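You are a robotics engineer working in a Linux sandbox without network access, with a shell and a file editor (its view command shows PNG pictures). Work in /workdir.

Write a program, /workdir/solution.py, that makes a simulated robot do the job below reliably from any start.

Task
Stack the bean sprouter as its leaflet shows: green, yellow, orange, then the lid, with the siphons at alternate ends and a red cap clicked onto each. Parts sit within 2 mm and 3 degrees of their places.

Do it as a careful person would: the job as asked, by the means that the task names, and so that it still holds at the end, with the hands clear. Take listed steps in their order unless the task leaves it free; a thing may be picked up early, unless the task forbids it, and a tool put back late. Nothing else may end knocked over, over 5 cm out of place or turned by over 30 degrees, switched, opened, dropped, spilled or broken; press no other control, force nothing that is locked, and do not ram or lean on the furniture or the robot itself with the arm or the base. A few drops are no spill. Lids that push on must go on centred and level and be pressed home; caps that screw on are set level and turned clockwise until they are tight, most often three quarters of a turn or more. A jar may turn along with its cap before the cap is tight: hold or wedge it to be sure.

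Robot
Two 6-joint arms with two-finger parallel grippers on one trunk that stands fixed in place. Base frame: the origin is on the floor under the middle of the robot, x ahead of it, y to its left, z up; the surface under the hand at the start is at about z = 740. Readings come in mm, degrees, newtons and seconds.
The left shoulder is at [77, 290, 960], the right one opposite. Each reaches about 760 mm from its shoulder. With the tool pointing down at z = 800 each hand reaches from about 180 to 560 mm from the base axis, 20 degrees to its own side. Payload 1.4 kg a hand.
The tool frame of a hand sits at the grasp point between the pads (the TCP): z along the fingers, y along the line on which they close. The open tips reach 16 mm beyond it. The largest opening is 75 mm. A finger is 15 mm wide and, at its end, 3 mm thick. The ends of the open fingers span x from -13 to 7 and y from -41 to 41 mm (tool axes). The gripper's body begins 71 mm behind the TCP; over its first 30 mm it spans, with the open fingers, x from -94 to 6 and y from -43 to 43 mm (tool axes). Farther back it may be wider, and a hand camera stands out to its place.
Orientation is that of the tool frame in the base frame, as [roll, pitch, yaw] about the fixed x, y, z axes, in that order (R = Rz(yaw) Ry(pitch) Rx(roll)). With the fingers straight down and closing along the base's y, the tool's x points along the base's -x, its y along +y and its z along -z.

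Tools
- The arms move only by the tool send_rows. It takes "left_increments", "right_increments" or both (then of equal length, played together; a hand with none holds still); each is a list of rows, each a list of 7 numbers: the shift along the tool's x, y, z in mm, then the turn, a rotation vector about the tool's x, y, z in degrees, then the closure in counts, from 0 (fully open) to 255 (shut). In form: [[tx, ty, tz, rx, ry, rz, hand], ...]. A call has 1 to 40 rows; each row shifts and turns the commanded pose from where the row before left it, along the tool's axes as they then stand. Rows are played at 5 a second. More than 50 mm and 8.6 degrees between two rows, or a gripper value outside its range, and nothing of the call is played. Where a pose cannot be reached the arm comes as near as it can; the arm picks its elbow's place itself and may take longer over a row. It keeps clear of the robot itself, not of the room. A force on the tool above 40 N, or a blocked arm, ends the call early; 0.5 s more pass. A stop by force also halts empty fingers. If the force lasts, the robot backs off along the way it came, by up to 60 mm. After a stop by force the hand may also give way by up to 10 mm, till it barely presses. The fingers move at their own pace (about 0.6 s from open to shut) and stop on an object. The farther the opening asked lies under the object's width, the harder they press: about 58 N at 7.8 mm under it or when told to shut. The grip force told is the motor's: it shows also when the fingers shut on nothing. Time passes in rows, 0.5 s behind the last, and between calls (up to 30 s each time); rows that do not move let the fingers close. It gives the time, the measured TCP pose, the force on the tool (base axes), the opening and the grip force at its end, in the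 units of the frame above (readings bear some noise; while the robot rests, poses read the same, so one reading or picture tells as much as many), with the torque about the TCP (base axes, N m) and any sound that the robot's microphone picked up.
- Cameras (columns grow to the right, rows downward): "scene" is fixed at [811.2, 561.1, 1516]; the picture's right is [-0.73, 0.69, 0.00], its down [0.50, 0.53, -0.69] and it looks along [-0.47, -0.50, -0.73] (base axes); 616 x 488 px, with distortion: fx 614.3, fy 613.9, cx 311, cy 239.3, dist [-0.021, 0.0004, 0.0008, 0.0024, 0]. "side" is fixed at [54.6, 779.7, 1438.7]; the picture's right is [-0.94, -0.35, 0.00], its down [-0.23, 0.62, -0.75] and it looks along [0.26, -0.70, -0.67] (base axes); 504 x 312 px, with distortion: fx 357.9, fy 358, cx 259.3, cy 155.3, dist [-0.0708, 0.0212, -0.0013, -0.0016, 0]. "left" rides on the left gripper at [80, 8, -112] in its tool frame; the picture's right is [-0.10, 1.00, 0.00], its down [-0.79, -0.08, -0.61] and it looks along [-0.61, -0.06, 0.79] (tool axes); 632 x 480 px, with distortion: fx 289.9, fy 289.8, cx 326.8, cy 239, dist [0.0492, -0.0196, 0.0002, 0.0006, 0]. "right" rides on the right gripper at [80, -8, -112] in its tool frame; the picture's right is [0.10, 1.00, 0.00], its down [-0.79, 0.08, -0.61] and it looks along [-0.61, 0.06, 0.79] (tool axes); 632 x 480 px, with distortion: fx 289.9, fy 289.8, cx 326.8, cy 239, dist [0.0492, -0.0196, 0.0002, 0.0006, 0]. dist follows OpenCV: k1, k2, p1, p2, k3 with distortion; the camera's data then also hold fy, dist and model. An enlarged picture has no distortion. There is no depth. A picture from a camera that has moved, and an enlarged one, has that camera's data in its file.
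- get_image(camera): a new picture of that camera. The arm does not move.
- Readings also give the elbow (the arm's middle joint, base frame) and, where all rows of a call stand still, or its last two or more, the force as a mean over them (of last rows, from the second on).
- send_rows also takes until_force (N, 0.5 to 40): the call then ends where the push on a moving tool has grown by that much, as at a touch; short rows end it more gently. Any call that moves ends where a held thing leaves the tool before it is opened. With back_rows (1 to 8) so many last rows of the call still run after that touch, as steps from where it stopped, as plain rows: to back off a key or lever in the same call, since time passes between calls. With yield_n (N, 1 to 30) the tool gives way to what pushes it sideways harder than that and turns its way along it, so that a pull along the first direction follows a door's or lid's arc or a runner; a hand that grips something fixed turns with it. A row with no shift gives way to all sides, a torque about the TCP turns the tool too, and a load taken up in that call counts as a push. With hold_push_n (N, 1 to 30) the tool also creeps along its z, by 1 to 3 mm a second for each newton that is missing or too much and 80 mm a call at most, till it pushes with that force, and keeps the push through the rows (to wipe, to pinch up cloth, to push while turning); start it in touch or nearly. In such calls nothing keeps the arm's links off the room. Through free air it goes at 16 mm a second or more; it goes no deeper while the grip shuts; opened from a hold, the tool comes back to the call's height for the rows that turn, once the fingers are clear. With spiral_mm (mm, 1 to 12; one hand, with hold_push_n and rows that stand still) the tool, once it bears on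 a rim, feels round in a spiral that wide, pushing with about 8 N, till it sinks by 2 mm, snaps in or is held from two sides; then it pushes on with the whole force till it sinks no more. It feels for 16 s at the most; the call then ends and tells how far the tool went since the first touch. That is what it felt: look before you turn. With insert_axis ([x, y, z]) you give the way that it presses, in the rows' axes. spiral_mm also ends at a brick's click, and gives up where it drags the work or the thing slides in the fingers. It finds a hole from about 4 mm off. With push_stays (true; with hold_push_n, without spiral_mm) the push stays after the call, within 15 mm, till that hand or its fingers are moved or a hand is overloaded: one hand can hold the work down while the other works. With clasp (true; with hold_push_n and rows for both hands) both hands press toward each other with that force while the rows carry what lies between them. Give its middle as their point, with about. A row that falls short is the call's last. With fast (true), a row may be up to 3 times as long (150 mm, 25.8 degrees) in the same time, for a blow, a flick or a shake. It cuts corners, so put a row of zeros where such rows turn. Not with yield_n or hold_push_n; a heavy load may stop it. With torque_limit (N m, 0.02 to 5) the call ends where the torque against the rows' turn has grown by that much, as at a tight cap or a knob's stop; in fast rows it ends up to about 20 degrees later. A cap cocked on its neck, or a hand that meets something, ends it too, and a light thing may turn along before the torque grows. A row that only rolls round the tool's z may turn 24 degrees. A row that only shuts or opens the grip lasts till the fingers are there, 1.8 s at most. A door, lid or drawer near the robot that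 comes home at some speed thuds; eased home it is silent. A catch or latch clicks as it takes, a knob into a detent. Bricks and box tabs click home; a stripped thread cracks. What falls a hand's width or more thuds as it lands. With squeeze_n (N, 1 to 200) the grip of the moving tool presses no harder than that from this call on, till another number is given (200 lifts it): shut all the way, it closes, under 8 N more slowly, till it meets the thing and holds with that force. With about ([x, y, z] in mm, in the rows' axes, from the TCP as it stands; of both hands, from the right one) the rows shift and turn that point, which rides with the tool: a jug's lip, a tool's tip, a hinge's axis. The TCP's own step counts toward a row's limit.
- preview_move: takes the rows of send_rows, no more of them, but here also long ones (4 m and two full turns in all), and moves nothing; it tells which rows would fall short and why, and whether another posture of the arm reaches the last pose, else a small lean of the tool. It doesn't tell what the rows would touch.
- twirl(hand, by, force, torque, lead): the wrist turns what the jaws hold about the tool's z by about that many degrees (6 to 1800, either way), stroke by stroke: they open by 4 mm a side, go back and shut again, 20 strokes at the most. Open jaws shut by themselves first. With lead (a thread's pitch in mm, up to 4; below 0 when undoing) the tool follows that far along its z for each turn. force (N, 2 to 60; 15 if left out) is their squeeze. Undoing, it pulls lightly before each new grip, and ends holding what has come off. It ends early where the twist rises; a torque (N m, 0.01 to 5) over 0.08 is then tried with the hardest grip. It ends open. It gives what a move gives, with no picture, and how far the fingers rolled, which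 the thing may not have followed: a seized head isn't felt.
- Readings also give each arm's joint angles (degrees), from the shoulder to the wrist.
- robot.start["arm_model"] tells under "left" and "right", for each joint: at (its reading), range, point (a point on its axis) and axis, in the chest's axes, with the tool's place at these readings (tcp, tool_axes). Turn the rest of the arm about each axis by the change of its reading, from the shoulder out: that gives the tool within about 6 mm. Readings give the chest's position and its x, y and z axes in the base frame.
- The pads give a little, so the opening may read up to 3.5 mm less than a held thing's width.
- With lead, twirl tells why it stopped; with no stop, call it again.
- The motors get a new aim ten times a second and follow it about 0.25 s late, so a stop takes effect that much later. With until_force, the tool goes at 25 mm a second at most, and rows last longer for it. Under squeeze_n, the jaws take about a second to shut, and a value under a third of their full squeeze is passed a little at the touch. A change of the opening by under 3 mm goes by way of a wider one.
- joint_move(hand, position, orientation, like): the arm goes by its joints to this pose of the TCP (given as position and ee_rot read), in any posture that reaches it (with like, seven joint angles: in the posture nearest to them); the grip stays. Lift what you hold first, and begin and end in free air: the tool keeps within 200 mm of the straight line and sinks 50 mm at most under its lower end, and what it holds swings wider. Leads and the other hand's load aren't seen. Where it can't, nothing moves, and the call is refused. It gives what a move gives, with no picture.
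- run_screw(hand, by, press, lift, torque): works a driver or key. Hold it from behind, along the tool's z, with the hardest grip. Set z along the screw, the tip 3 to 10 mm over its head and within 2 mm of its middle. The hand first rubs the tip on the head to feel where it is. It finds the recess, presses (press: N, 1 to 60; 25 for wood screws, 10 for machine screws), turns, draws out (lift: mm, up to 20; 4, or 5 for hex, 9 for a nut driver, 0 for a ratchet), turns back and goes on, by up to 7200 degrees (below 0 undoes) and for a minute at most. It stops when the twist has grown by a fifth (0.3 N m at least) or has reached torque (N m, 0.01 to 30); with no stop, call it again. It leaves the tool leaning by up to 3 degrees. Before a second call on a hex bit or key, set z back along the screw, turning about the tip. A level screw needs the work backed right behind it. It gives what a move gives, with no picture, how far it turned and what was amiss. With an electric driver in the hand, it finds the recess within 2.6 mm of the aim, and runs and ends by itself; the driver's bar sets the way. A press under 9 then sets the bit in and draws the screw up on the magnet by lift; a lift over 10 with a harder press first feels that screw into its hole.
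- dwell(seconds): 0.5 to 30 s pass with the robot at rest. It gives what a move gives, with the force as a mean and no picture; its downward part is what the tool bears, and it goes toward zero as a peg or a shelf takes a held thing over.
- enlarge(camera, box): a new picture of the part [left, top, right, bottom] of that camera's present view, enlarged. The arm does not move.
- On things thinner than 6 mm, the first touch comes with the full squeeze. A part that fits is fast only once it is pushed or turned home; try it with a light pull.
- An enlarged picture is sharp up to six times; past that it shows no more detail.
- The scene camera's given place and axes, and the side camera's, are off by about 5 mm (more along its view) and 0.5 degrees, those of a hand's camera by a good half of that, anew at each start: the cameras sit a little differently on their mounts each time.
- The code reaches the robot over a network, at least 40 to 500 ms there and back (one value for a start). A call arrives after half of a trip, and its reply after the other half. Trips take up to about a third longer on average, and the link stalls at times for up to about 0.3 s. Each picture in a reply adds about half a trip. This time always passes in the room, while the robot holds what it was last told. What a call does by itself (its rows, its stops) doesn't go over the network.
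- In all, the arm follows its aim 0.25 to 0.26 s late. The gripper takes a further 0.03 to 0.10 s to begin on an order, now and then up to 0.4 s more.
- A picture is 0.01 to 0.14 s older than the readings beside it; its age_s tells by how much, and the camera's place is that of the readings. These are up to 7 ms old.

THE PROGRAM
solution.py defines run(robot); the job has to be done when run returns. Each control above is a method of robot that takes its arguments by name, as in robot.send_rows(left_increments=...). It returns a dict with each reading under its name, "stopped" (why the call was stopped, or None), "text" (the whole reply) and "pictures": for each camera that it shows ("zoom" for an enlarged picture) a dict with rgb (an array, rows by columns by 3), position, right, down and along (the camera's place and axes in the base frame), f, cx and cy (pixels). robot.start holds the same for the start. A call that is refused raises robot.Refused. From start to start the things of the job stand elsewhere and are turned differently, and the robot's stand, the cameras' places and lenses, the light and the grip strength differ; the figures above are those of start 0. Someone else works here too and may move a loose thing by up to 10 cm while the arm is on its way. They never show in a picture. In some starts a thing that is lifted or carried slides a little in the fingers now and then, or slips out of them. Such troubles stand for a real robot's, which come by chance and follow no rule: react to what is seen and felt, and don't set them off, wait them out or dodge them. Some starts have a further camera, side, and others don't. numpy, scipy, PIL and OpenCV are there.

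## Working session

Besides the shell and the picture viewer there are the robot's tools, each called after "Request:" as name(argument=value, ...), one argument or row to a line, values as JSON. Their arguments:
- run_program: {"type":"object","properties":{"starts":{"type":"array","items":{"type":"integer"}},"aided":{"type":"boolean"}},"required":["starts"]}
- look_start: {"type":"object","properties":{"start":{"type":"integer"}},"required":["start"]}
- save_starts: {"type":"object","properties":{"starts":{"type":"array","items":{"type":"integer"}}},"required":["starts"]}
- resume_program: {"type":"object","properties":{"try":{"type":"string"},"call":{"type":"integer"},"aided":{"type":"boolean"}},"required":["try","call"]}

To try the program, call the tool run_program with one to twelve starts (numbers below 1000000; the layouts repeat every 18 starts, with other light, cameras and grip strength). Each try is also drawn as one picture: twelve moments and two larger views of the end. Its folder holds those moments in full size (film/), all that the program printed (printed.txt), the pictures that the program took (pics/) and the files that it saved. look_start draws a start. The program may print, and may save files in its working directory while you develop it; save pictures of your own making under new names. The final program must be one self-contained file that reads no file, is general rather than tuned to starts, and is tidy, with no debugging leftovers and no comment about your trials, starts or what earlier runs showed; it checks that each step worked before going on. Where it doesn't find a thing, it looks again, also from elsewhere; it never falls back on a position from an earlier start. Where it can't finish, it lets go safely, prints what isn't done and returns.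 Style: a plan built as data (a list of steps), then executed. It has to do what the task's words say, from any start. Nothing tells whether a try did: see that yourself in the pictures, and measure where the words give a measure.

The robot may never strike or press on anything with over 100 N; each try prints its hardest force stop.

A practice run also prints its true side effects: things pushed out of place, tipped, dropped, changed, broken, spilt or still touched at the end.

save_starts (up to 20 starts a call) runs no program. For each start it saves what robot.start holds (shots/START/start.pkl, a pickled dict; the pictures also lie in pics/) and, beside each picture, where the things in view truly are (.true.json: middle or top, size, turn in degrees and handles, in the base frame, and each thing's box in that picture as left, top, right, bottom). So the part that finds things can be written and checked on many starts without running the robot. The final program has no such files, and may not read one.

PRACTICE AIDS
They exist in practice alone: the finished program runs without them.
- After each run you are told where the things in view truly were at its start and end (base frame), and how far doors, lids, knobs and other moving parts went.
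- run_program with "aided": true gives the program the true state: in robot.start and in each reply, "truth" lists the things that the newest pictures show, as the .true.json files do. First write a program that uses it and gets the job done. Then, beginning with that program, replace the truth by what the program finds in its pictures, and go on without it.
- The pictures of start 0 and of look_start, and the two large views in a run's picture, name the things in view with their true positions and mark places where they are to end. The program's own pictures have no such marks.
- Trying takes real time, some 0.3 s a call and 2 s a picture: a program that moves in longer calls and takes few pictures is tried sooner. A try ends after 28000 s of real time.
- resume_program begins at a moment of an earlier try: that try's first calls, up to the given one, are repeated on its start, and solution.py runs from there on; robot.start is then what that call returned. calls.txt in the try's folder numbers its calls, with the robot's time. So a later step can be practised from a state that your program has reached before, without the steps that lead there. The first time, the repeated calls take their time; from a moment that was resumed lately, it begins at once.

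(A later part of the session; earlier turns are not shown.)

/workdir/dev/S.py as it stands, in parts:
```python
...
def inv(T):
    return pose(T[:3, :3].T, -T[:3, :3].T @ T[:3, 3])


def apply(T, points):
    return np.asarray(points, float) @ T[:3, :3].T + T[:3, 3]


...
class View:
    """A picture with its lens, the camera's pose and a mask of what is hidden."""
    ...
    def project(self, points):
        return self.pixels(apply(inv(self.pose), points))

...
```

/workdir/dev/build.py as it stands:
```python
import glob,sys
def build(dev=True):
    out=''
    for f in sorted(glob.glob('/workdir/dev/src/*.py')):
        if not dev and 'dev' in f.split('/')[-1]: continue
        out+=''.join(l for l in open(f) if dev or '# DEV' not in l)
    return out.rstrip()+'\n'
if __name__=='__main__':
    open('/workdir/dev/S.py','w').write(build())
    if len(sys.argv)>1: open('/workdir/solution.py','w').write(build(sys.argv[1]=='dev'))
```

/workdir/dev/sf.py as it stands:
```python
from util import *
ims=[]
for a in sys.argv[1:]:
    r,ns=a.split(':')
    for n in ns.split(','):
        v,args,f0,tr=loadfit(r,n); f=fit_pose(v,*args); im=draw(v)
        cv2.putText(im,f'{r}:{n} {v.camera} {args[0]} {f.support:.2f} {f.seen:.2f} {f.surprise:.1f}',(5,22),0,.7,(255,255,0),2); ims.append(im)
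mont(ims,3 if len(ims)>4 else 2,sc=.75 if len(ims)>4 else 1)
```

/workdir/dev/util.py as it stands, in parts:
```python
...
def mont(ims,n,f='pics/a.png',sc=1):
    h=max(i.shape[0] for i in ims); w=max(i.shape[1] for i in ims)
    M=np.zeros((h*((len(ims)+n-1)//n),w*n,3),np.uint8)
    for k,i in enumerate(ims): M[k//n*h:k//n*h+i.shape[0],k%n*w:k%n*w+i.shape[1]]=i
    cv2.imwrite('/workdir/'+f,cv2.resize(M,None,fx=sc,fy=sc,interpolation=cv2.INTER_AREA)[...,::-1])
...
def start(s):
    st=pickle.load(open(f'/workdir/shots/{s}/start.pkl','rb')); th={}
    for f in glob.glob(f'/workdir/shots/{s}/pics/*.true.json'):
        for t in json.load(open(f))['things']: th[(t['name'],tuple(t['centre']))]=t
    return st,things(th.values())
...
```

```bash
cd /workdir/dev; W=200 ./lg 28_25 462 505 'xxx' | sed -E 's/ true \[[^]]*\] -?[0-9]+ tilt/ t/' | cut -c1-140
```

```text
462 rows right 1 [346.3 61.5 757.7] F [-0.4 -1 0] gap 14.6 
463 fit#714 right cap sup 0.85 seen 0.47 sur 0.3 sc 7.9 d [0.1 0.4 -0.1 0.1 0.2 0] t 0 err [13.5 8.5 -1.9]
464 rows right 9 [347.1 62.4 805.5] F [0.1 -1.4 -1.2] gap 14.6 
465 fit#715 right cap sup 0.83 seen 0.47 sur 0.5 sc 8 d [0.2 0.4 -0.3 -0.3 0.3 0] t 0 err [13.7 9.2 -1.3]
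465 fit#716 right cap sup 0.83 seen 0.47 sur 0.2 sc 8 d [0.1 0.2 -0.3 -0.4 0.2 0] t 0 err [13.8 9.3 -1.4]
469 fit#717 scene orange sup 0.85 seen 1.00 sur 0.8 sc 2.1 d [0.1 0 0.7 0 0 0] t 0 err [14.7 10.3 1.1]
469 fit#718 side orange sup 0.95 seen 1.00 sur 0.3 sc 1.6 d [0.2 0 -0.2 0 0 0] t 0 err [14.8 10.3 0.3]
469 fit#719 scene orange sup 0.86 seen 1.00 sur 0.6 sc 2.1 d [-0.3 -0.2 -0.3 0 0.2 0.2] t 0 err [15.2 10.4 0.2]
472 route right 37 35
473 rows right 35 [464.6 -61.8 930.9] F [0.3 -0.8 0.8] gap 14.6 
473 watch left 334 dist 342 elev 0.45 frame 0.0
474 route left 75 9
475 rows left 9 [454.9 115 1006] F [-1.9 1.2 -0.3] gap 15.1 
483 fit#720 right orange sup 0.70 seen 0.88 sur 2.2 sc 2.3 d [0.5 6.1 -4.4 0.8 -0.8 -0.1] t 0 err [13.5 4.7 -4]
483 fit#721 right cap sup 0.53 seen 0.47 sur 0.2 sc 8.1 d [0 -0.1 0.1 -0.2 0.2 0] t 1 err [17.2 9.7 -0.5]
483 fit#722 right siphon sup 1.00 seen 0.25 sur 0.3 sc 5.7 d [0.1 0 0 0 0 0] 
483 fit#723 left orange sup 0.94 seen 0.97 sur 0.7 sc 2.7 d [-0.9 1.6 -1.4 -0.1 0.1 -0.1] t 0 err [15.4 8.5 -0.9]
483 fit#724 left siphon sup 1.00 seen 0.46 sur 0.8 sc 5.2 d [0.9 -0.9 0.7 0 0 0] 
483 fit#725 scene orange sup 0.75 seen 0.29 sur 0.4 sc 2.1 d [-0.4 0 -1.2 0 0 0] t 0 err [15.3 10 -0.7]
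483 fit#726 side orange sup 0.95 seen 0.88 sur 0.2 sc 1.6 d [0 0 0 0 0 0] t 0 err [14.9 10.2 0.4]
483 fit#727 side siphon sup 0.62 seen 1.00 sur 0.5 sc 2.3 d [-0.4 0 0.8 0 0 0] 
483 fit#728 right orange sup 0.71 seen 0.88 sur 0.5 sc 2.3 d [-0.3 -0.2 -0.4 -0.1 -0.1 0] t 0 err [15.3 10.3 0.1]
483 fit#729 right orange sup 0.72 seen 0.88 sur 0.6 sc 2.3 d [-0.1 -0.2 -1 0 -0.5 0.1] t 0 err [15.3 10.3 -0.5]
483 fit#730 right cap sup 0.53 seen 0.47 sur 0.7 sc 8.1 d [-0.6 -1.2 1.1 -0.4 0.1 0] t 1 err [16.1 9.2 0.6]
483 fit#731 scene orange sup 0.74 seen 0.29 sur 0.1 sc 2.1 d [0.1 0.2 0.1 0 0 0] t 0 err [14.8 9.9 0.6]
484 rows right 7 [464.3 -67.3 895.6] F [1.1 0.6 0.6] gap 14.6 
485 rows right 10 [465.5 -65.4 896.4] F [0.9 0.5 1.7] gap 14.6 
486 rows right 10 [463.8 -64.3 894.9] F [0 1.1 1.4] gap 14.6 
487 rows right 10 [464.3 -66.4 896.2] F [-0.4 0.3 0.8] gap 14.6 
488 rows right 10 [465.2 -65.4 896.1] F [-0.8 0.8 0.8] gap 14.6 
496 fit#732 right orange sup 0.66 seen 0.83 sur 1.1 sc 2.3 d [-0.2 0.4 -1.8 0.2 -0.2 0.1] t 0 err [15.1 9.8 -1.3]
496 fit#733 right cap sup 0.55 seen 0.47 sur 0.3 sc 8.1 d [0 -0.1 0.1 -0.2 0.3 0] t 1 err [17.2 10.5 0.5]
496 fit#734 right siphon sup 0.04 seen 0.49 sur 0.7 sc 6.2 d [-0.2 0 -0.1 0 0 0] 
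496 fit#735 left orange sup 0.91 seen 0.91 sur 0.8 sc 2.7 d [-1.3 0.5 -0.4 0 0.1 0.1] t 0 err [16 9.5 0]
496 fit#736 left siphon sup 0.68 seen 0.44 sur 0.7 sc 5.2 d [0.6 -0.5 0.4 0 0 0] 
496 fit#737 scene orange sup 0.66 seen 0.21 sur 0.3 sc 2.1 d [-0.4 0 -1.2 0 0 0] t 0 err [15.4 10 -0.7]
496 fit#738 side orange sup 0.96 seen 0.79 sur 0.2 sc 1.6 d [0 0 0 0 0 0] t 0 err [15 10.1 0.5]
496 fit#739 side siphon sup 0.69 seen 0.42 sur 2.2 sc 2.3 d [-3.1 0.2 5.5 0 -0.1 0] 
496 fit#740 right orange sup 0.69 seen 0.83 sur 0.7 sc 2.3 d [-0.3 -0.3 -0.1 -0.1 -0.2 0] t 0 err [15.3 10.2 0.4]
496 fit#741 right orange sup 0.73 seen 0.83 sur 0.4 sc 2.3 d [-0.2 0 -0.2 0.2 -0.4 0.1] t 0 err [15.3 10.2 0.3]
496 fit#742 right cap sup 0.70 seen 0.46 sur 1.6 sc 8.3 d [-1.6 -3.3 3.3 0.8 0 0] t 1 err [13.6 9 3.7]
496 loosened cap 1 right cap 1
496 fit#743 right orange sup 0.72 seen 0.83 sur 1.3 sc 2.3 d [-0.3 -0.2 0 -0.1 -0.2 0] t 0 err [15.3 10.2 0.5]
496 fit#744 right cap sup 0.70 seen 0.46 sur 0.3 sc 8.3 d [-0.1 -0.2 0.2 0.3 -0.2 0] t 1 err [13.4 9 3.6]
496 fit#745 right siphon sup 0.02 seen 0.49 sur 0.6 sc 6.2 d [-0.2 0 -0.1 0 0 0] 
496 fit#746 left orange sup 0.89 seen 0.91 sur 0.6 sc 2.7 d [-0.6 0.7 -0.5 0 0 0] t 0 err [15.3 9.4 0]
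496 fit#747 left siphon sup 0.69 seen 0.49 sur 0.6 sc 5.2 d [0.4 -0.4 0.3 0 0 0] 
496 fit#748 scene orange sup 0.67 seen 0.20 sur 0.3 sc 2.1 d [-0.4 0 -1.1 0 0 0] t 0 err [15.3 10 -0.6]
496 fit#749 side orange sup 0.96 seen 0.79 sur 0.2 sc 1.6 d [0 0 0 0 0 0] t 0 err [15 10.1 0.5]
496 fit#750 side siphon sup 0.78 seen 0.51 sur 2 sc 2.3 d [-3 0.2 5.4 0 -0.1 0] 
496 loosened vote 0.21
496 fit#751 scene orange sup 0.87 seen 0.20 sur 0.2 sc 2.1 d [0.7 1 0.1 0 0 -0.6] t 0 err [14 9.3 0.7]
496 miss [-0.7 -2.5 21.5 1.4 -0.6 0] relerr [-1.4 -1.1 3.1]
497 rows right 9 [467.9 -63.8 893.9] F [-0.5 1.1 1.8] gap 14.6 
505 fit#752 right orange sup 0.68 seen 0.82 sur 0.7 sc 2.3 d [-0.4 0 0.6 -0.1 0 0] t 0 err [15.3 10 1.2]
505 fit#753 right cap sup 0.62 seen 0.47 sur 0.9 sc 8.1 d [-0.2 -0.5 0.5 0.2 -0.1 0] t 1 err [12.3 8.3 3.7]
505 fit#754 right siphon sup 0.10 seen 0.49 sur 1.5 sc 6.1 d [-0.4 -0.3 0 0 -0.1 0] 
505 fit#755 left orange sup 0.88 seen 0.90 sur 0.5 sc 2.7 d [-0.3 0.8 -0.4 0 0 0] t 0 err [15 9.3 0.2]
505 fit#756 left siphon sup 0.71 seen 0.35 sur 0.5 sc 5.2 d [0.5 -0.5 0.4 0 0 0] 
505 fit#757 scene orange sup 0.68 seen 0.20 sur 0.3 sc 2.1 d [-0.4 0 -1 0 0 0] t 0 err [15.3 10 -0.4]
505 fit#758 side orange sup 0.96 seen 0.77 sur 0.2 sc 1.6 d [0 0 0.1 0 0 0] t 0 err [15 10.1 0.6]
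505 fit#759 side siphon sup 0.67 seen 0.24 sur 1.6 sc 2.3 d [-2.6 0.1 4.6 0 -0.1 0] 
505 fit#760 right orange sup 0.72 seen 0.82 sur 0.8 sc 2.3 d [0.1 -0.1 -0.3 -0.1 -0.3 0] t 0 err [14.9 10.2 0.3]
505 fit#761 right orange sup 0.70 seen 0.82 sur 0.5 sc 2.3 d [0.2 0 -0.4 0.1 -0.4 0] t 0 err [14.9 10.1 0.2]
505 fit#762 right cap sup 0.73 seen 0.45 sur 0.6 sc 8.1 d [-0.4 -1.1 1.1 0.1 -1.3 0] t 1 err [11.3 8.1 4.5]
505 loosened cap 1 right cap 1
505 fit#763 right orange sup 0.69 seen 0.82 sur 0.4 sc 2.3 d [0 0 0 0 -0.1 0] t 0 err [14.9 10.1 0.6]
505 fit#764 right cap sup 0.71 seen 0.45 sur 0.2 sc 8.1 d [0 -0.1 0.1 0.1 -0.1 0] t 1 err [11.3 8.1 4.5]
505 fit#765 right siphon sup 0.02 seen 0.49 sur 1.4 sc 6.1 d [-0.3 -0.2 0 0 -0.1 0] 
505 fit#766 left orange sup 0.88 seen 0.90 sur 0.4 sc 2.7 d [-0.4 0.5 -0.4 0 0 0] t 0 err [15.2 9.6 0.2]
505 fit#767 left cap sup 0.06 seen 0.18 sur 0.3 sc 5.8 d [-0.1 -0.1 0 0 -0.1 0] t 1 err [11.2 8.1 4.5]
505 fit#768 left siphon sup 0.71 seen 0.35 sur 0.4 sc 5.2 d [0.4 -0.5 0.4 0 0 0] 
505 fit#769 scene orange sup 0.66 seen 0.20 sur 0.3 sc 2.1 d [-0.3 0 -0.9 0 0 0] t 0 err [15.3 10.1 -0.4]
505 fit#770 side orange sup 0.96 seen 0.77 sur 0.2 sc 1.6 d [0 0 0.1 0 0 0] t 0 err [15 10.1 0.6]
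505 fit#771 side siphon sup 0.71 seen 0.24 sur 1.6 sc 2.3 d [-2.5 0.1 4.3 0 -0.1 0] 
505 loosened vote 0.02
505 miss [-0.8 -1.4 19.4 0.3 -1.2 0] relerr [-3.6 -2 3.9]
```

```bash
cd /workdir/dev; python3 build.py; python3 sf.py 28_25:716,721,733,742,764,734; cat src/20_vision.py
```

```text
# ------------------------------------------------------------------ vision

Fit = namedtuple("Fit", "pose information support seen surprise")
RING = np.array([turn(z=angle)[:3, 0] for angle in range(0, 360, 30)])


class View:
    """A picture with its lens, the camera's pose and a mask of what is hidden."""

    def __init__(self, picture, camera=None):
        self.camera = camera
        self.rgb = picture["rgb"].astype(np.float32)
        self.size = np.array(self.rgb.shape[1::-1])
        self.focal = np.array([picture["f"], picture.get("fy", picture["f"])])
        self.centre = np.array([picture["cx"], picture["cy"]]) - 0.5
        self.dist = np.array(picture.get("dist", np.zeros(5)), float)
        u, _, vt = np.linalg.svd(np.array([picture[k] for k in ("right", "down", "along")]).T)
        self.pose = pose(u @ vt, picture["position"])
        self.hidden = np.zeros(self.rgb.shape[:2], np.uint8)
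        self.tones = {}

    def pixels(self, local):
        xy = np.clip(local[..., :2] / np.maximum(local[..., 2:], 1.0), -20, 20)
        x, y = xy[..., 0], xy[..., 1]
        k1, k2, p1, p2, k3 = self.dist
        r = np.minimum(x * x + y * y, 2.2)
        gain = 1 + r * (k1 + r * (k2 + r * k3))
        bent = np.stack([x * gain + 2 * p1 * x * y + p2 * (r + 2 * x * x),
                         y * gain + 2 * p2 * x * y + p1 * (r + 2 * y * y)], -1)
        return bent * self.focal + self.centre

    def project(self, points):
        return self.pixels(apply(inv(self.pose), points))

    def ray(self, pixel):
        flat = ((np.asarray(pixel, float) - self.centre) / self.focal).reshape(1, 1, 2)
        return self.pose[:3, :3] @ unit(np.append(cv2.undistortPoints(flat, np.eye(3), self.dist), 1))

    def on_plane(self, pixel, z):
        ray = self.ray(pixel)
        return self.pose[:3, 3] + ray * (z - self.pose[2, 3]) / min(ray[2], -0.02)

    def scale(self, point):
        """Pixels to the millimetre at a point."""
        return self.focal[0] / max(apply(inv(self.pose), point)[2], 40.0)

    def sample(self, image, pixels, outside=0.0):
        flat = pixels.reshape(-1, pixels.shape[-2], 2).astype(np.float32)
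        values = cv2.remap(image, flat, None, cv2.INTER_LINEAR, borderValue=outside)
        return values.reshape(pixels.shape[:-1] + image.shape[2:])

    def shows(self, pixels):
        return self.sample(self.hidden, pixels, 255) == 0

    def hide(self, points, margin=2.0):
        """Masks the convex hull of the points."""
        hull = cv2.convexHull(np.round(self.project(points)).astype(np.int32))
        cv2.fillConvexPoly(self.hidden, hull, 255)
        width = 2 * margin * self.scale(np.mean(points, 0))
        cv2.polylines(self.hidden, [hull], True, 255, int(np.clip(width, 1, 200)))

    def tone(self, kind):
        """A picture that is higher by about 1 on a part's colour than on the table."""
        if kind not in self.tones:
            red, green, blue = np.log(cv2.GaussianBlur(self.rgb, (0, 0), 0.6) + 6).transpose(2, 0, 1)
            a, b = red - green, green - blue
            if kind == "green":
                tone = ramp(-a, -0.05, 0.3) * ramp(b, -0.05, 0.12)
            elif kind == "yellow":
                tone = ramp(b - a, 0.08, 0.5) * ramp(a, -0.15, 0.0) * ramp(a, 0.6, 0.4)
            elif kind == "orange":
                tone = ramp(a + 0.4 * b, 0.35, 0.95) * ramp(a, 0.25, 0.42) * ramp(a - b, 0.55, 0.3)
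            elif kind == "red":
                tone = ramp(a - b, 0.12, 0.55) * ramp(a, 0.2, 0.45)
            elif kind == "cap":
                tone = a
            elif kind == "siphon":
                tone = 3 * blue - 1.5 * np.maximum(red, green)
            elif kind == "fingers":
                tone = ramp(np.maximum(red, green), 5.0, 4.0) * ramp(np.hypot(a, b), 0.6, 0.15)
            else:
                tone = ramp(blue, 3.7, 5.3) * ramp(np.hypot(a, b), 0.45, 0.1)
            self.tones[kind] = tone.astype(np.float32)
        return self.tones[kind]


def corners(kind, grow=0.0):
    half = (np.full(2, CAP_RADIUS) if kind == "cap" else HALF) + grow
    return np.array(list(itertools.product((-half[0], half[0]), (-half[1], half[1]), (0, TOP[kind]))))


def box_edges(eye, kind, seated=False, covered=False):
    """Edge samples seen from the eye: points, tangents, outward ways, whether on the outline, weights."""
    top, bottom = TOP[kind], DISH_FOOT if kind == "dish" else FOOT
    glow, lift = LID_GLOW if kind == "lid" else (0.0, 0.0)
    up = np.array([0.0, 0.0, 1.0])
    edges = []

    def add(middle, tangent, half, outward, outline, weight=1.0):
        points = middle + lift * up + np.linspace(-half, half, 30)[:, None] * tangent
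        edges.append([points] + [np.repeat([v], len(points), 0) for v in (tangent, outward, outline, weight)])

    normals = np.array([[1.0, 0, 0], [0, 1, 0], [-1, 0, 0], [0, -1, 0]])
    slopes = (normals @ eye - np.tile(HALF, 2)) / max(eye[2] - top, 1.0)
    facing = slopes > 0.015
    for i, n in enumerate(normals):
        along, out, half = normals[(i + 1) % 4], HALF[i % 2] + glow, HALF[(i + 1) % 2] + glow
        if facing[i] and not seated and slopes[i] * bottom > FOOT_INSET + 1:
            add(n * (out - FOOT_INSET) + 2.5 * ROUNDING * up, along, half - 6, n - up, True, 0.4)
        elif facing[i]:
            add(n * out + (bottom + 2.5 * ROUNDING) * up, along, half - 6, n - up, True, 0.5)
        if kind != "lid" and facing[i] != facing[(i + 1) % 4]:
            add(n * out + along * half + up * (top + bottom) / 2, up, (top - bottom) / 2 - 3, n + along, True)
        if covered and facing.any():
            continue
        if not facing[i]:
            add(n * out + up * top, along, half - 3, n + up, True)
        elif kind != "lid" or slopes[i] > 1.2:
            add(n * out + up * top - ROUNDING * (n + up), along, half - 3, n, False, 0.7)
        if kind != "lid":
            add(n * (out - WALL + ROUNDING) + up * top, along, half - 7, -n, False, 0.7)
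    return [np.concatenate(column) for column in zip(*edges)]


def round_edges(eye, profile, centre=(0, 0, 0)):
    """Samples of the outline of a cylinder with a bevelled top, in the form of box_edges."""
    up, eye = np.array([0.0, 0.0, 1.0]), eye - centre
    ahead = math.atan2(eye[1], eye[0])
    angles = ahead + np.radians(np.arange(3, 360, 6))
    radial = np.stack([np.cos(angles), np.sin(angles), 0 * angles], 1)
    faces = [0 * radial - up, radial, radial + 0.8 * up, 0 * radial + up]
    edges = []
    for (radius, height), lower, upper in zip(profile, faces, faces[1:]):
        points = radius * radial + height * up
        on = np.sum((eye - points) * lower, 1) * np.sum((eye - points) * upper, 1) < 0
        edges.append([points[on], np.cross(up, radial)[on], (lower + upper)[on]])
    (radius, low), (_, high), _ = profile
    for side in (-1, 1) if norm(eye[:2]) > 0.15 * norm(eye) else ():
        angle = ahead + side * math.acos(min(radius / norm(eye[:2]), 1))
        out = np.tile([math.cos(angle), math.sin(angle), 0], (20, 1))
        edges.append([radius * out + np.linspace(low + 1, high - 1, 20)[:, None] * up, 0 * out + up, out])
    points, tangents, outward = (np.concatenate(column) for column in zip(*edges))
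    return points + centre, tangents, outward, np.ones(len(points), bool), np.ones(len(points))


def cap_rests():
    """The ways in which a cap may rest on a point: upright, on its head, on its side."""
    lying = [level(0, 0, CAP_RADIUS, yaw) @ turn(y=90) @ shift(z=-TOP["cap"] / 2) for yaw in range(0, 360, 45)]
    return [pose(), shift(z=TOP["cap"]) @ turn(y=180)] + lying


def finger_edges(eye):
    """Samples of the open fingers' outline as the hand's own camera sees it, in the form of box_edges."""
    edges = []
    for side in (-1, 1):
        outline = (np.array(FINGER_OUTLINE) + (0, OPEN / 2, 0)) * (1, side, 1)
        for a, b in zip(outline, outline[1:]):
            points = a + np.linspace(0.15, 0.85, 12)[:, None] * (b - a)
            edges.append([points, 0 * points + unit(b - a), side * unit(np.cross(b - a, points - eye))])
    points, tangents, outward = (np.concatenate(column) for column in zip(*edges))
    return points, tangents, outward, np.ones(len(points), bool), np.ones(len(points))


def edge_scores(view, kind, pixels, normals, outline, steps, sharp):
    """For each sample and step along its normal: how much of an edge there is (1 is clear), and if it is in view.

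    Sharp edges count on the outline and inside it; else only the fall of the part's colour does.
    """
    pad = 4
    steps = np.pad(steps, pad, "reflect", reflect_type="odd")
    lines = pixels[:, None] + steps[None, :, None] * normals[:, None]
    strips = [lines + side * normals[:, None, ::-1] * (1, -1) for side in (-1.5, 0, 1.5)]
    tone = np.mean([view.sample(view.tone(kind), strip) for strip in strips], 0)
    free = ndimage.minimum_filter1d(view.shows(lines), 2 * pad + 1, axis=1)[:, pad:-pad]
    fall = ndimage.correlate1d(tone, np.r_[np.ones(pad), 0, -np.ones(pad)] / pad, axis=1)[:, pad:-pad]
    if not sharp:
        return 4 * fall * outline[:, None], free
    colour = np.mean([view.sample(view.rgb, strip) for strip in strips], 0)
    brightness = ndimage.uniform_filter1d(colour.mean(2, keepdims=True), 19, 1)[:, pad:-pad] + 20
    slope = (colour[:, pad - 1:-pad - 1] - colour[:, pad + 1:-pad + 1]) / brightness
    return np.where(outline[:, None], 8 * norm(slope, axis=2) * ramp(fall, 0.0, 0.12), 14 * slope.mean(2)), free


def nearest_edges(scores, free, steps):
    """For each sample: how far along its normal the picture's edge lies, and how clear it is."""
    best = np.argmax(scores * free * (1 - 0.4 * (steps / steps[-1]) ** 2), 1)
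    rows, inner = np.arange(len(best)), np.clip(best, 1, len(steps) - 2)
    before, peak, after = (scores[rows, inner + k] for k in (-1, 0, 1))
    fraction = np.clip(0.5 * (before - after) / np.minimum(before - 2 * peak + after, -1e-6), -1, 1)
    clarity = ramp(peak, 0.25, 1) * (best == inner) * free[rows, inner - 1] * free[rows, inner + 1]
    return steps[inner] + fraction * (steps[1] - steps[0]), clarity


def likeliest_step(scores, weights, steps, J, prior, drift):
    """Searches at random, ever more finely, for the change of pose that lays most samples on edges."""
    random, rows = np.random.default_rng(0), np.arange(len(J))
    peaks = np.tanh(np.maximum(scores, 0) / 1.5) * (scores == ndimage.maximum_filter1d(scores, 5, 1))
    best = np.zeros((1, 6))
    for blur in np.geomspace(steps[-1] / 2.5, 1, 10):
        distances = np.arange(-int(3 * blur), int(3 * blur) + 1)
        field = np.max([np.roll(peaks, k, 1) * (1 - abs(k) / (3 * blur + 1)) for k in distances], 0)
        field -= 0.7 * field.mean(1, keepdims=True)
        field[:, [0, -1]] = 0
        scatter = np.linalg.inv(4 * J.T @ (weights[:, None] * J) / (weights.sum() + 1) / blur ** 2 + prior)
        jumps = random.multivariate_normal(np.zeros(6), scatter, 600, method="cholesky")
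        tries = np.vstack([best, random.choice(best, 600) + jumps])
        cells = np.clip(2 * (tries @ J.T - steps[0]) + 0.5, 0, len(steps) - 1).astype(int)
        merit = field[rows, cells] @ weights - 0.5 * np.sum((tries + drift) @ prior * (tries + drift), 1)
        best = tries[np.argsort(-merit)[:20]]
    return best[0]


def fit_pose(view, kind, guess, doubt, start, reach, blocks=(), balls=np.zeros((0, 4)), state=()):
    """Fits the edges within reach mm of start, for a part expected at guess with the covariance doubt."""
    edges = {"cap": lambda eye: round_edges(eye, CAP_PROFILE),
             "siphon": lambda eye: round_edges(eye, SIPHON_PROFILE, SIPHON * (1, 1, 0)),
             "fingers": finger_edges}.get(kind, lambda eye: box_edges(eye, kind, *state))
    small = kind in ("cap", "siphon")
    prior = np.linalg.inv(doubt + 1e-6 * np.eye(6))
    scale = view.scale(apply(start, (0, 0, TOP.get(kind, 0))))
    widest = float(np.clip(reach * scale, 6, 90))
    stages = [("rough", width) for width in (widest, widest / 1.5, widest / 2.2) if width > 18]
    stages += [("search", min(widest, 18)), ("search", 6), ("fine", 2.5), ("fine", 2.5)]
    T = start
    for stage, width in stages:
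        local = inv(view.pose) @ T
        points, tangents, outward, outline, weights = edges(inv(local)[:3, 3])
        pixels = view.pixels(apply(local, points))
        flow = np.stack([view.pixels(apply(local, points + 0.1 * e)) - pixels for e in np.eye(3)], -1) * 10
        normals = unit(np.einsum("nij,nj->ni", flow, tangents))[:, ::-1] * (1, -1)
        normals *= np.sign(np.einsum("ni,nij,nj->n", normals, flow, outward))[:, None]
        push = np.einsum("ni,nij->nj", normals, flow)
        J = np.hstack([push, np.radians(np.cross(points, push))])
        steps = np.linspace(-width, width, 41) if stage == "rough" else np.arange(-int(2 * width), 2 * width + 0.1) / 2
        scores, free = edge_scores(view, kind, pixels, normals, outline, steps, stage != "rough")
        seen = free[:, len(steps) // 2] & in_sight(view.pose[:3, 3], apply(T, points), blocks, balls)
        if seen.mean() < 0.08:
            return Fit(T, np.zeros((6, 6)), 0.0, 0.0, 0.0)
        drift, step, counted = to_vector(inv(guess) @ T), np.zeros(6), np.where(outline, 1.0, 0.5)
        if stage == "search":
            step = likeliest_step((scores * free)[seen], counted[seen], steps, J[seen], prior, drift)
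        else:
            offset, clarity = nearest_edges(scores, free, steps)
            noise = max(math.hypot(1.2, scale * (0.15 if small else 0.8)), width / 2.5)
            for tolerance in (0.8, 0.5, 0.3, 0.25, 0.2):
                w = weights * clarity * seen / (1 + ((offset - J @ step) / (tolerance * width)) ** 2) / noise ** 2
                information = J.T @ (w[:, None] * J)
                step = np.linalg.solve(information + prior, J.T @ (w * offset) - prior @ drift)
        T = T @ from_vector(step)
    hit = (np.abs(offset - J @ step) < max(0.8, (0.35 if small else 0.55) * scale ** 0.75)) & (clarity > 0.2)
    view.debug = (pixels, normals, offset, hit, seen, points, outline, offset - J @ step, push)  # DEV
    support = (counted * hit)[seen].sum() / max(counted[seen].sum(), 1.0)
    return Fit(T, information, support, seen.mean(), math.sqrt(drift @ prior @ drift))


def plan_view(view, image, z, yaw=0.0):
    """The picture laid on the plane at height z, on a grid turned by yaw, and the grid's points."""
    steps = np.arange(-640, 641, CELL)
    grid = np.stack(np.meshgrid(steps, steps, indexing="ij") + (np.zeros((len(steps),) * 2),), -1)
    points = apply(level(450, 50, z, yaw), grid)
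    pixels = view.project(points)
    return view.sample(image, pixels), view.shows(pixels), points


def turned(image, yaw):
    middle = (image.shape[0] - 1) / 2
    return cv2.warpAffine(image.astype(np.float32), cv2.getRotationMatrix2D((middle, middle), -yaw, 1), image.shape)


def box_candidates(view, kind, z, count=4):
    """The level poses at height z whose outlines best match the part's colour."""
    planes = [plan_view(view, view.tone(kind), z + h) for h in (TOP[kind], FOOT)]
    points = planes[0][2]
    middle = points.mean((0, 1))
    steps = points[:, 0, 0] - middle[0]
    cells = np.round(HALF / CELL).astype(int)
    yaws = np.arange(0, 180, 5.0)
    scores = []
    for yaw in yaws:
        eye = apply(turn(z=-yaw), view.pose[:3, 3] - middle)
        top, bottom = (turned(np.where(seen, tone, np.nan), yaw) for tone, seen, _ in planes)
        score = 0
        for axis, sign in itertools.product((0, 1), (-1, 1)):
            facing = np.expand_dims(sign * (eye[axis] - steps) > 0, 1 - axis)
            tone = np.where(facing, bottom, top)
            fall = np.nan_to_num(ramp(np.roll(tone, sign, axis) - np.roll(tone, -sign, axis), 0.04, 0.25), nan=0.25)
            fall = ndimage.uniform_filter1d(ndimage.maximum_filter1d(fall, 3, axis) + fall, 2 * cells[1 - axis], 1 - axis)
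            score = score + np.roll(fall, -sign * cells[axis], axis) / 8
        filled = cv2.blur(np.nan_to_num(ramp(top, 0.05, 0.3), nan=0.3), tuple(2 * cells[::-1]))
        scores.append(turned(score * ramp(filled, 0.3, 0.85), -yaw))
    best = np.max(scores, 0) * (points[..., 0] > 130) * (points[..., 0] < 800)
    peaks = np.argwhere((best == ndimage.maximum_filter(best, 17)) & (best > 0.3))
    peaks = sorted(map(tuple, peaks), key=lambda cell: -best[cell])[:count]
    return [level(*points[cell][:2], z, yaws[np.argmax([s[cell] for s in scores])]) for cell in peaks]


def red_spots(view):
    """The middle pixel and the area of each red patch."""
    mask = ndimage.binary_closing(view.tone("red") > 0.55) & (view.hidden == 0)
    _, _, stats, middles = cv2.connectedComponentsWithStats(mask.astype(np.uint8))
    return [(middle, area) for middle, area in zip(middles[1:], stats[1:, cv2.CC_STAT_AREA]) if area >= 12]


def siphon_contrast(view, T):
    """How much whiter the picture is where the tray at T has its siphon than all round it."""
    middles = SIPHON + np.vstack([[0, 0, 0], 1.5 * RING])[:, None]
    white = np.log(view.rgb.min(2) + 20)
    inner, outer = (view.sample(white, view.project(apply(T, middles + r * RING))) for r in (1.5, 8.5))
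    return float((inner.mean(1) - np.percentile(outer, 80, axis=1)).max())


def hole_contrast(view, T):
    """How much darker the picture is where the cap at T has its hole than all round it."""
    red = np.log(view.rgb[..., 0] + 10)
    inner, outer = (view.sample(red, view.project(apply(T, r * RING))) for r in (2.3, 6.1))
    return float(np.percentile(outer, 30) - inner.mean())


def leaflet_foot(view):
    """The middle of the leaflet's lower edge, with x away from the robot, and how well it matches."""
    red, green, _ = np.log(cv2.GaussianBlur(view.rgb, (0, 0), 0.6) + 6).transpose(2, 0, 1)
    half = round(LEAFLET_WIDTH / 2 / CELL)
    best = (None, 0.0)
    for yaw in np.arange(-15, 15.1, 1.5):
        colour, seen, points = plan_view(view, np.dstack([red - green, green]), TABLE, yaw)
        warmth = np.where(seen & (colour[..., 1] > 3.6), colour[..., 0], np.nan)
        step = ramp(np.roll(warmth, 2, 0) - np.roll(warmth, -1, 0), 0.04, 0.13)
        edge = np.nan_to_num(step * ramp(np.roll(warmth, 4, 0), 0.1, 0.17), nan=0.35)
        along = ndimage.uniform_filter1d(edge, 2 * half, 1)
        beside = ndimage.uniform_filter1d(edge, 10, 1)
        score = along - 0.08 * (np.roll(beside, half + 6, 1) + np.roll(beside, -half - 6, 1))
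        score *= (points[..., 0] > 450) & (points[..., 0] < 950) & (np.abs(points[..., 1] - 80) < 300)
        cell = np.unravel_index(np.argmax(score), score.shape)
        if score[cell] > best[1]:
            best = (level(*points[cell], yaw), float(score[cell]))
    return best


def finger_hulls(gap):
    """Convex pieces of the hand as its own camera sees it: both fingertips first."""
    sections = [[(x, y, z) for x, y in ((front, 0), (front, thick), (back, 0))]
                for z, front, back, thick in ((16, 3, -7, 3), (-10, 6, -28, 6.5), (-44, 6, -66, 22), (-66, 6, -90, 29))]
    fingers = [(np.array(a + b) + (0, gap / 2, 0)) * (1, side, 1)
               for a, b in zip(sections, sections[1:]) for side in (-1, 1)]
    return fingers + [np.array(list(itertools.product((6, -40), (-70, 70), (-62, -100))))]
```

View /workdir/dev/pics/a.png

```text
The path /workdir/dev/pics/a.png does not exist. Please provide a valid path.
```

```bash
cd /workdir/dev; cat util.py; ls -la /workdir/pics/a.png
```

```text
import sys; sys.path.insert(0,'/workdir/dev')
import pickle, json, glob, time
from S import *
import base
np.set_printoptions(precision=2,suppress=True,linewidth=200)
def draw(v,k=1,im=None):
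    if im is None: im=cv2.resize(v.rgb.astype(np.uint8),None,fx=k,fy=k,interpolation=cv2.INTER_CUBIC)
    px,n,o,hit,free=v.debug[:5]
    for p,h,f in zip(px,hit,free):
        if f: cv2.circle(im,tuple(((p+.5)*k-.5).round().astype(int)),1,(0,255,255) if h else (255,0,255),-1)
    return im
def mont(ims,n,f='pics/a.png',sc=1):
    h=max(i.shape[0] for i in ims); w=max(i.shape[1] for i in ims)
    M=np.zeros((h*((len(ims)+n-1)//n),w*n,3),np.uint8)
    for k,i in enumerate(ims): M[k//n*h:k//n*h+i.shape[0],k%n*w:k%n*w+i.shape[1]]=i
    cv2.imwrite('/workdir/'+f,cv2.resize(M,None,fx=sc,fy=sc,interpolation=cv2.INTER_AREA)[...,::-1])
def loadpic(f):
    p=json.load(open(f.replace('.png','.json'))); p['rgb']=cv2.imread(f)[...,::-1].copy(); return p
NAMES={'green seed tray':'green','yellow seed tray':'yellow','orange seed tray':'orange','sprouter drip dish':'dish','sprouter lid':'lid','siphon cap':'cap','sprouter leaflet':'leaflet'}
def start(s):
    st=pickle.load(open(f'/workdir/shots/{s}/start.pkl','rb')); th={}
    for f in glob.glob(f'/workdir/shots/{s}/pics/*.true.json'):
        for t in json.load(open(f))['things']: th[(t['name'],tuple(t['centre']))]=t
    return st,things(th.values())
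def things(ts):
    out={'cap':[]}
    for t in ts:
        k=NAMES.get(t['name']); T=level(*t['centre'][:2],t['foot_top_z'][0],t['yaw'])
        if k=='cap': out[k].append(T)
        elif k: out[k]=T
    return out
def rundir(r): a,b=r.split('_'); return f'/workdir/runs/{int(a):03d}_start{b}'
def loadfit(run,n):
    d=rundir(run); meta,hid,args,f,tr=pickle.load(open(f'{d}/fits/{n}.pkl','rb'))
    v=View.__new__(View); v.__dict__.update(meta); v.rgb=cv2.imread(d+'/'+meta['file'])[...,::-1].astype(np.float32); v.hidden=cv2.imdecode(hid,0); v.tones={}
    if len(args)==8 and isinstance(args[7],bool): args=args[:7]+((args[7],False),)
    return v,args,Fit(*f),tr
-rw-r--r-- 1 agent agent 1426226 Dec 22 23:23 /workdir/pics/a.png
```

View /workdir/pics/a.png

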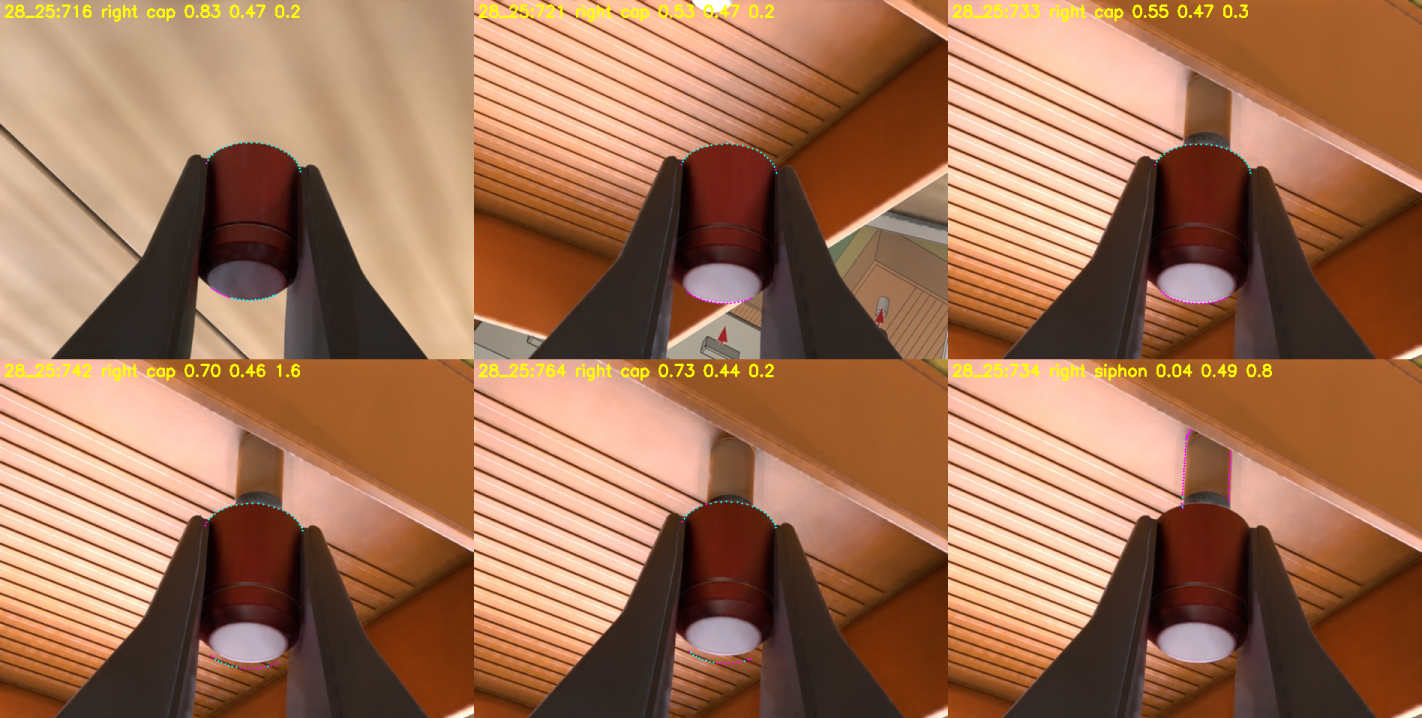

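```bash
cd /workdir/dev; ls ../shots | tr '\n' ' '; python3 - <<'EOF'
from util import *
ims=[]
for s,cam in ((0,'scene'),(0,'side'),(0,'left'),(17,'scene')):
    st,_=start(s); v=View(st['pictures'][cam]); k=1.3 if cam!='side' else 1.6
    im=cv2.resize(v.rgb.astype(np.uint8),None,fx=k,fy=k)
    for (c,h,col) in (((10,0,832),(155,435,35),(255,0,0)),((10,0,832),(135,415,15),(0,255,0))):
        P=np.array(list(itertools.product((-1,1),repeat=3)))
        for a,b in itertools.combinations(P,2):
            if np.abs(a-b).sum()==2:
                pts=np.array(c)+np.linspace(a,b,30)*h
                loc=apply(inv(v.pose),pts); ok=loc[:,2]>20
                if ok.sum()>1: cv2.polylines(im,[(v.project(pts[ok])*k).astype(np.int32)],False,col,1)
    ims.append(im)
mont(ims,2)
EOF
```

```text
0 1 10 11 12 13 14 15 16 17 2 3 4 5 6 7 8 9 
```

View /workdir/pics/a.png

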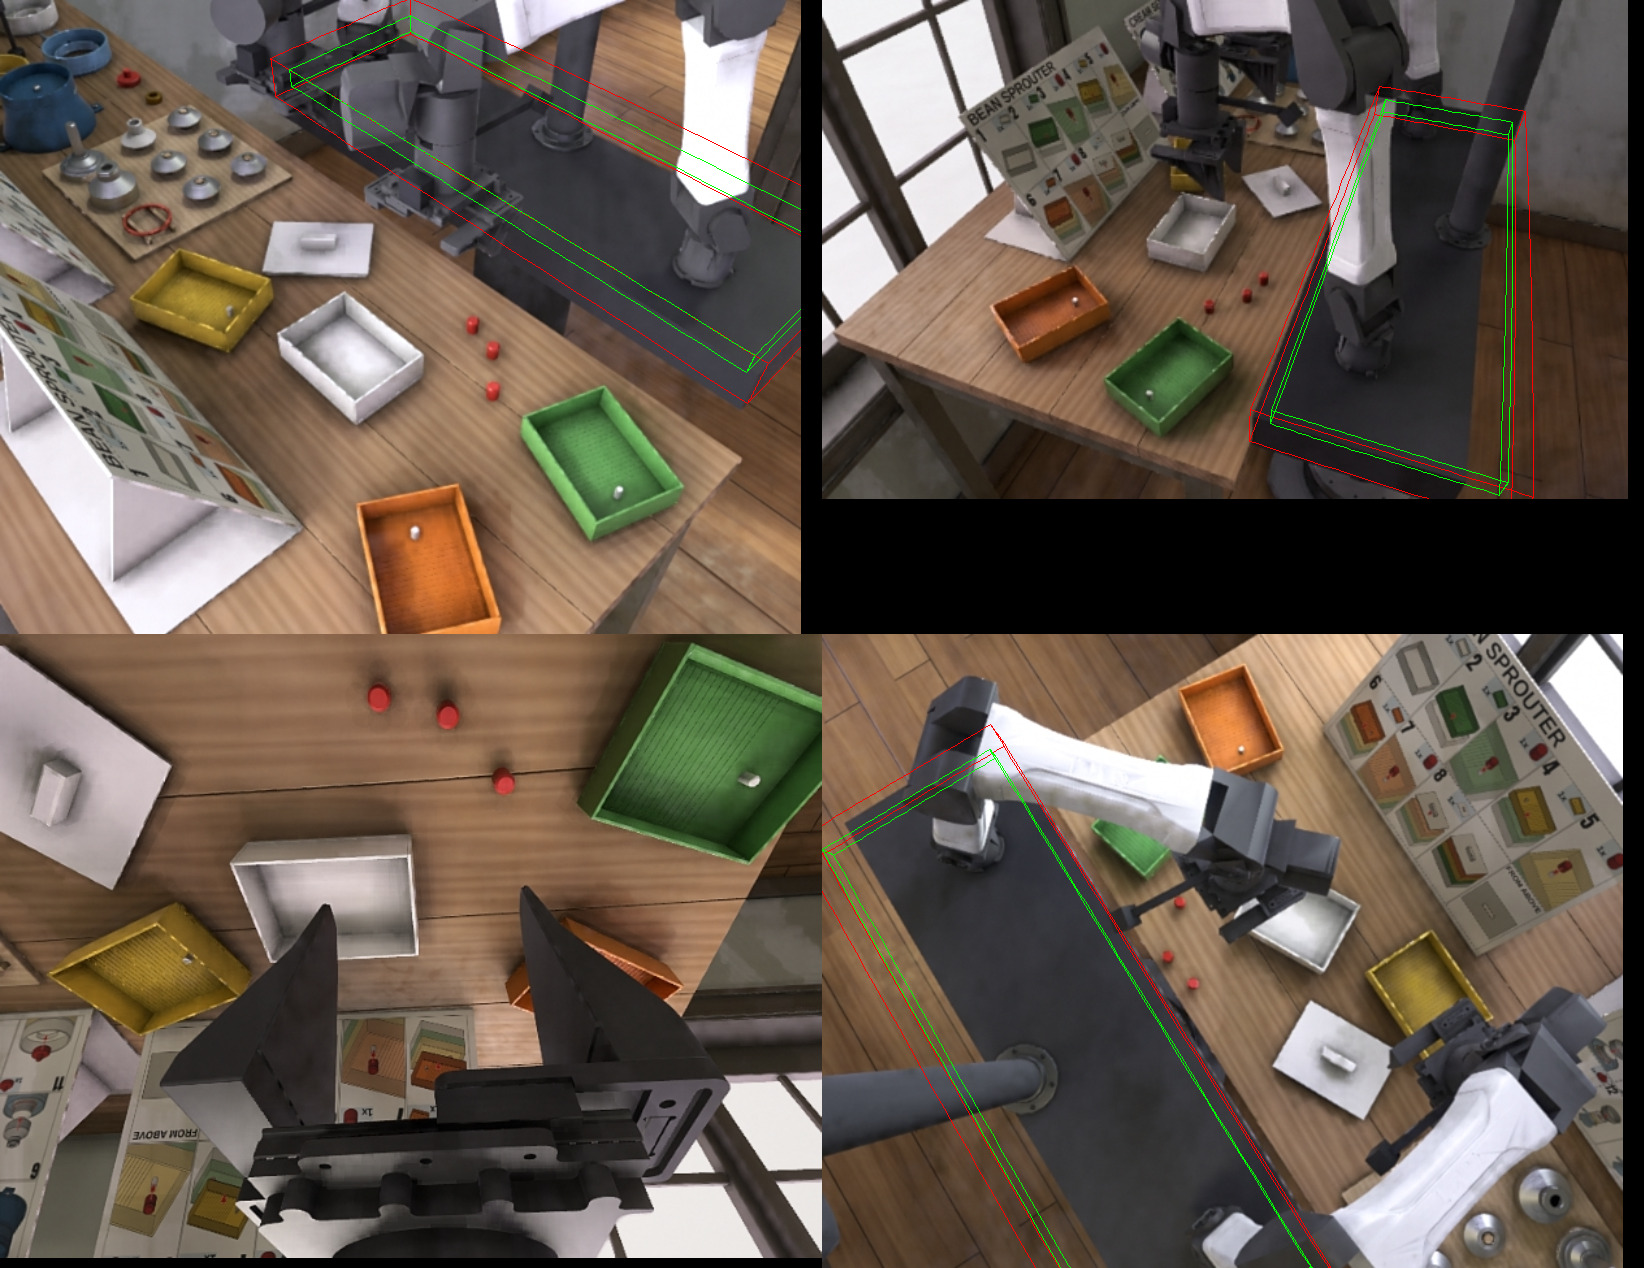

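```bash
cd /workdir/dev; cat ed.py; cat kin.py; cat near.py; cat pl.py | head -50
```

```text
import glob
def sub(a,b,n=1):
    hits=[f for f in sorted(glob.glob('/workdir/dev/src/*.py')) if a in open(f).read()]
    c=sum(open(f).read().count(a) for f in hits)
    assert c==n or (n==0 and c),(c,a)
    for f in hits:
        s=open(f).read(); open(f,'w').write(s.replace(a,b))
def span(a,b,new):
    hits=[f for f in sorted(glob.glob('/workdir/dev/src/*.py')) if a in open(f).read()]
    assert len(hits)==1,(hits,a)
    s=open(hits[0]).read(); assert s.count(a)==1,a; i=s.index(a); j=s.index(b,i+1) if b else len(s)
    open(hits[0],'w').write(s[:i]+new+s[j:])
# kinematic-only run of the whole job with disturbances
from pl import *
import S, io, contextlib
class Fake:
    Refused=KeyError
    def __init__(s,st):
        s.start=st; s.T={h:Arm(st,h).reading for h in HANDS}; s.gap={h:75. for h in HANDS}; s.n=0
    def reply(s):
        r={'stopped':None,'text':''}
        for h in HANDS:
            r[h+'_position']=s.T[h][:3,3]; r[h+'_ee_rot']=Rotation.from_matrix(s.T[h][:3,:3]).as_euler('xyz',degrees=True); r[h+'_finger_gap']=s.gap[h]
        return r
    def send_rows(s,**k):
        (key,rows),=k.items(); h=key.split('_')[0]; s.n+=1
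        for r in rows:
            assert norm(r[:3])<=50 and norm(r[3:6])<=8.6,r
            s.T[h]=s.T[h]@from_vector(np.array(r[:6])); s.gap[h]=max(75*(1-r[6]/255),s.job.world.arms[h].width)
        return s.reply()
    def preview_move(s,**k): return s.reply()
def sim(a):
    s,seed=a; st,w,p=setup(s,seed); rng=np.random.default_rng(seed*100+s); t0=time.time()
    if w.leaflet is None: w.leaflet=level(w.frame('dish')[0,3]+170,150,TABLE,0)
    R=Fake(st); job=Job(R); R.job=job; job.world=job.eyes.world=job.mover.world=w; job.planner=p
    def look(*a): w.known|=set(PARTS); return {n:True for n in PARTS}
    job.eyes.look=job.eyes.scan=look
    def drop(n,T):
        if n not in CAPS or T[2,2]>.8: return level(*T[:2,3],TABLE,yaw_of(T))
        m=apply(T,(0,0,10)); return shift(*m[:2],TABLE)@(cap_rests()[1] if T[2,2]<-.8 else turn(z=math.degrees(math.atan2(T[1,2],T[0,2])))@cap_rests()[2])
    pd=job.put_down
    def put_down(h,t): n=w.load(h); pd(h,t); w.belief.mean[n]=drop(n,w.frame(n))
    job.put_down=put_down
    ex=job.execute; moves=[]; done=set()
    def execute(m):
        if seed and m.name not in done and rng.random()<.35:
            done.add(m.name); k=kind_of(m.name)
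            for _ in range(50):
                T=shift(*(rng.uniform(40,100)*unit(rng.normal(size=2))))@w.frame(m.name)@turn(z=rng.uniform(-30,30))
                if clearance(place_balls(T[None],part_balls(k)),w.blocks([m.name],True))[0]>10 and min(norm(T[:2,3]-a.base[:2]) for a in w.arms.values())<(600 if k!='cap' else 530) and T[0,3]>200:
                    w.belief.mean[m.name]=T@(cap_rests()[rng.integers(10)] if k=='cap' and rng.random()<.4 else pose()); break
            moves.append('~'); raise Trouble('moved')
        moves.append(f'{m.name[0]}{m.hand[0].upper()}{m.cost:.0f}'+('' if m.base else '>')); ex(m)
    job.execute=execute; job.click=lambda m:setattr(w,'clicked',True) or True
    o=io.StringIO()
    with contextlib.redirect_stdout(o):
        try:
            for step in PLAN: job.perform(step)
        except Trouble as e:
            print('FAIL'); pickle.dump((w,p,step),open(f'/tmp/kin_{s}_{seed}.pkl','wb'))
        job.withdraw()
    L=[l for l in o.getvalue().split('\n') if l and 'moved' not in l]
    return f'{s}/{seed} {" ".join(moves)} {time.time()-t0:.0f}s',{l:L.count(l) for l in L}
if __name__=='__main__':
    seeds=range(int(sys.argv[1]),int(sys.argv[2])); n=0
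    with Pool(2) as P:
        for r,L in P.imap(sim,[(s,k) for k in seeds for s in range(18)]):
            n+=1
            if L: print(r,L,flush=True)
    print(n,'runs',r)
# can a cap beside the full stack be fetched?
from pl import *
def sim(s):
    st,w,p=setup(s); out=[]
    if w.leaflet is None: w.leaflet=level(w.frame('dish')[0,3]+170,150,TABLE,0)
    for step,n in zip(PLAN[:5],('green','cap 1','yellow','cap 2','orange')):
        w.belief.mean[n]=w.frame(step.base)@(p.first_seat() if step.base=='dish' else seats(step.part,step.base)[0]); w.join(n,step.base)
    D=w.frame('dish')
    for d in DS:
        row=''
        for x,y in ((75+d,0),(0,55+d),(-75-d,0),(0,-55-d)):
            w.belief.mean['cap 3']=D@shift(x,y)
            try: m=p.plan(['cap 3'],'orange',seats('cap','orange')); row+='+'
            except Trouble: row+='.'
        out.append(row)
    return s,D[:2,3].round(),out
DS=[int(a) for a in sys.argv[1:]]
if __name__=='__main__':
    with Pool(2) as P: R=P.map(sim,range(18))
    print({d:sum(r[2][i].count('+') for r in R) for i,d in enumerate(DS)},'of 72')
    for r in R[:8]: print(*r)
# offline planning through the whole job
from util import *
from multiprocessing import Pool
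def setup(s,seed=0):
    st,th=start(s); w=World(st); rng=np.random.default_rng(seed)
    for k,v in th.items():
        if k=='cap':
            for n,T in zip(CAPS,v): w.belief.set(n,T,0.0); w.known.add(n)
        elif k=='leaflet': w.leaflet=level(v[0,3],v[1,3],TABLE,yaw_of(v)+90)@shift(-98,0,0)
        else: w.belief.set(k,v,0.0); w.known.add(k)
    if seed:
        for h in HANDS: w.belief.mean[h+' offsets']=rng.normal(size=6)*(1,.7,.7,2.5,1.5,1.5)
    p=Planner(w); p.note_ground(); return st,w,p
def sim(a):
    s,seed=a; st,w,p=setup(s,seed); out=f'{s}/{seed}:'; t0=time.time()
    if w.known!=set(PARTS): return out+' missing'
    for step in PLAN:
        names=[n for n in PARTS if kind_of(n)==step.part and n not in w.base_of]
        for k in range(4):
            try: m=p.plan(names,step.base,[p.first_seat()] if step.base=='dish' else seats(step.part,step.base))
            except Trouble as e: return out+f' FAIL {step.part}'
            out+=f' {m.name[0]}{m.hand[0].upper()}{m.cost:.1f}'+('' if m.base else '>')
            w.belief.mean[m.name]=w.frame(m.base)@m.seat if m.base else m.seat
            if m.base: w.join(m.name,m.base); break
        else: return out+' LOOP'
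    return out+f' {time.time()-t0:.0f}s'
if __name__=='__main__':
    seeds=[int(a) for a in sys.argv[1:]]
    with Pool(2) as P:
        for r in P.imap(sim,[(s,k) for s in range(18) for k in seeds]): print(r)
```

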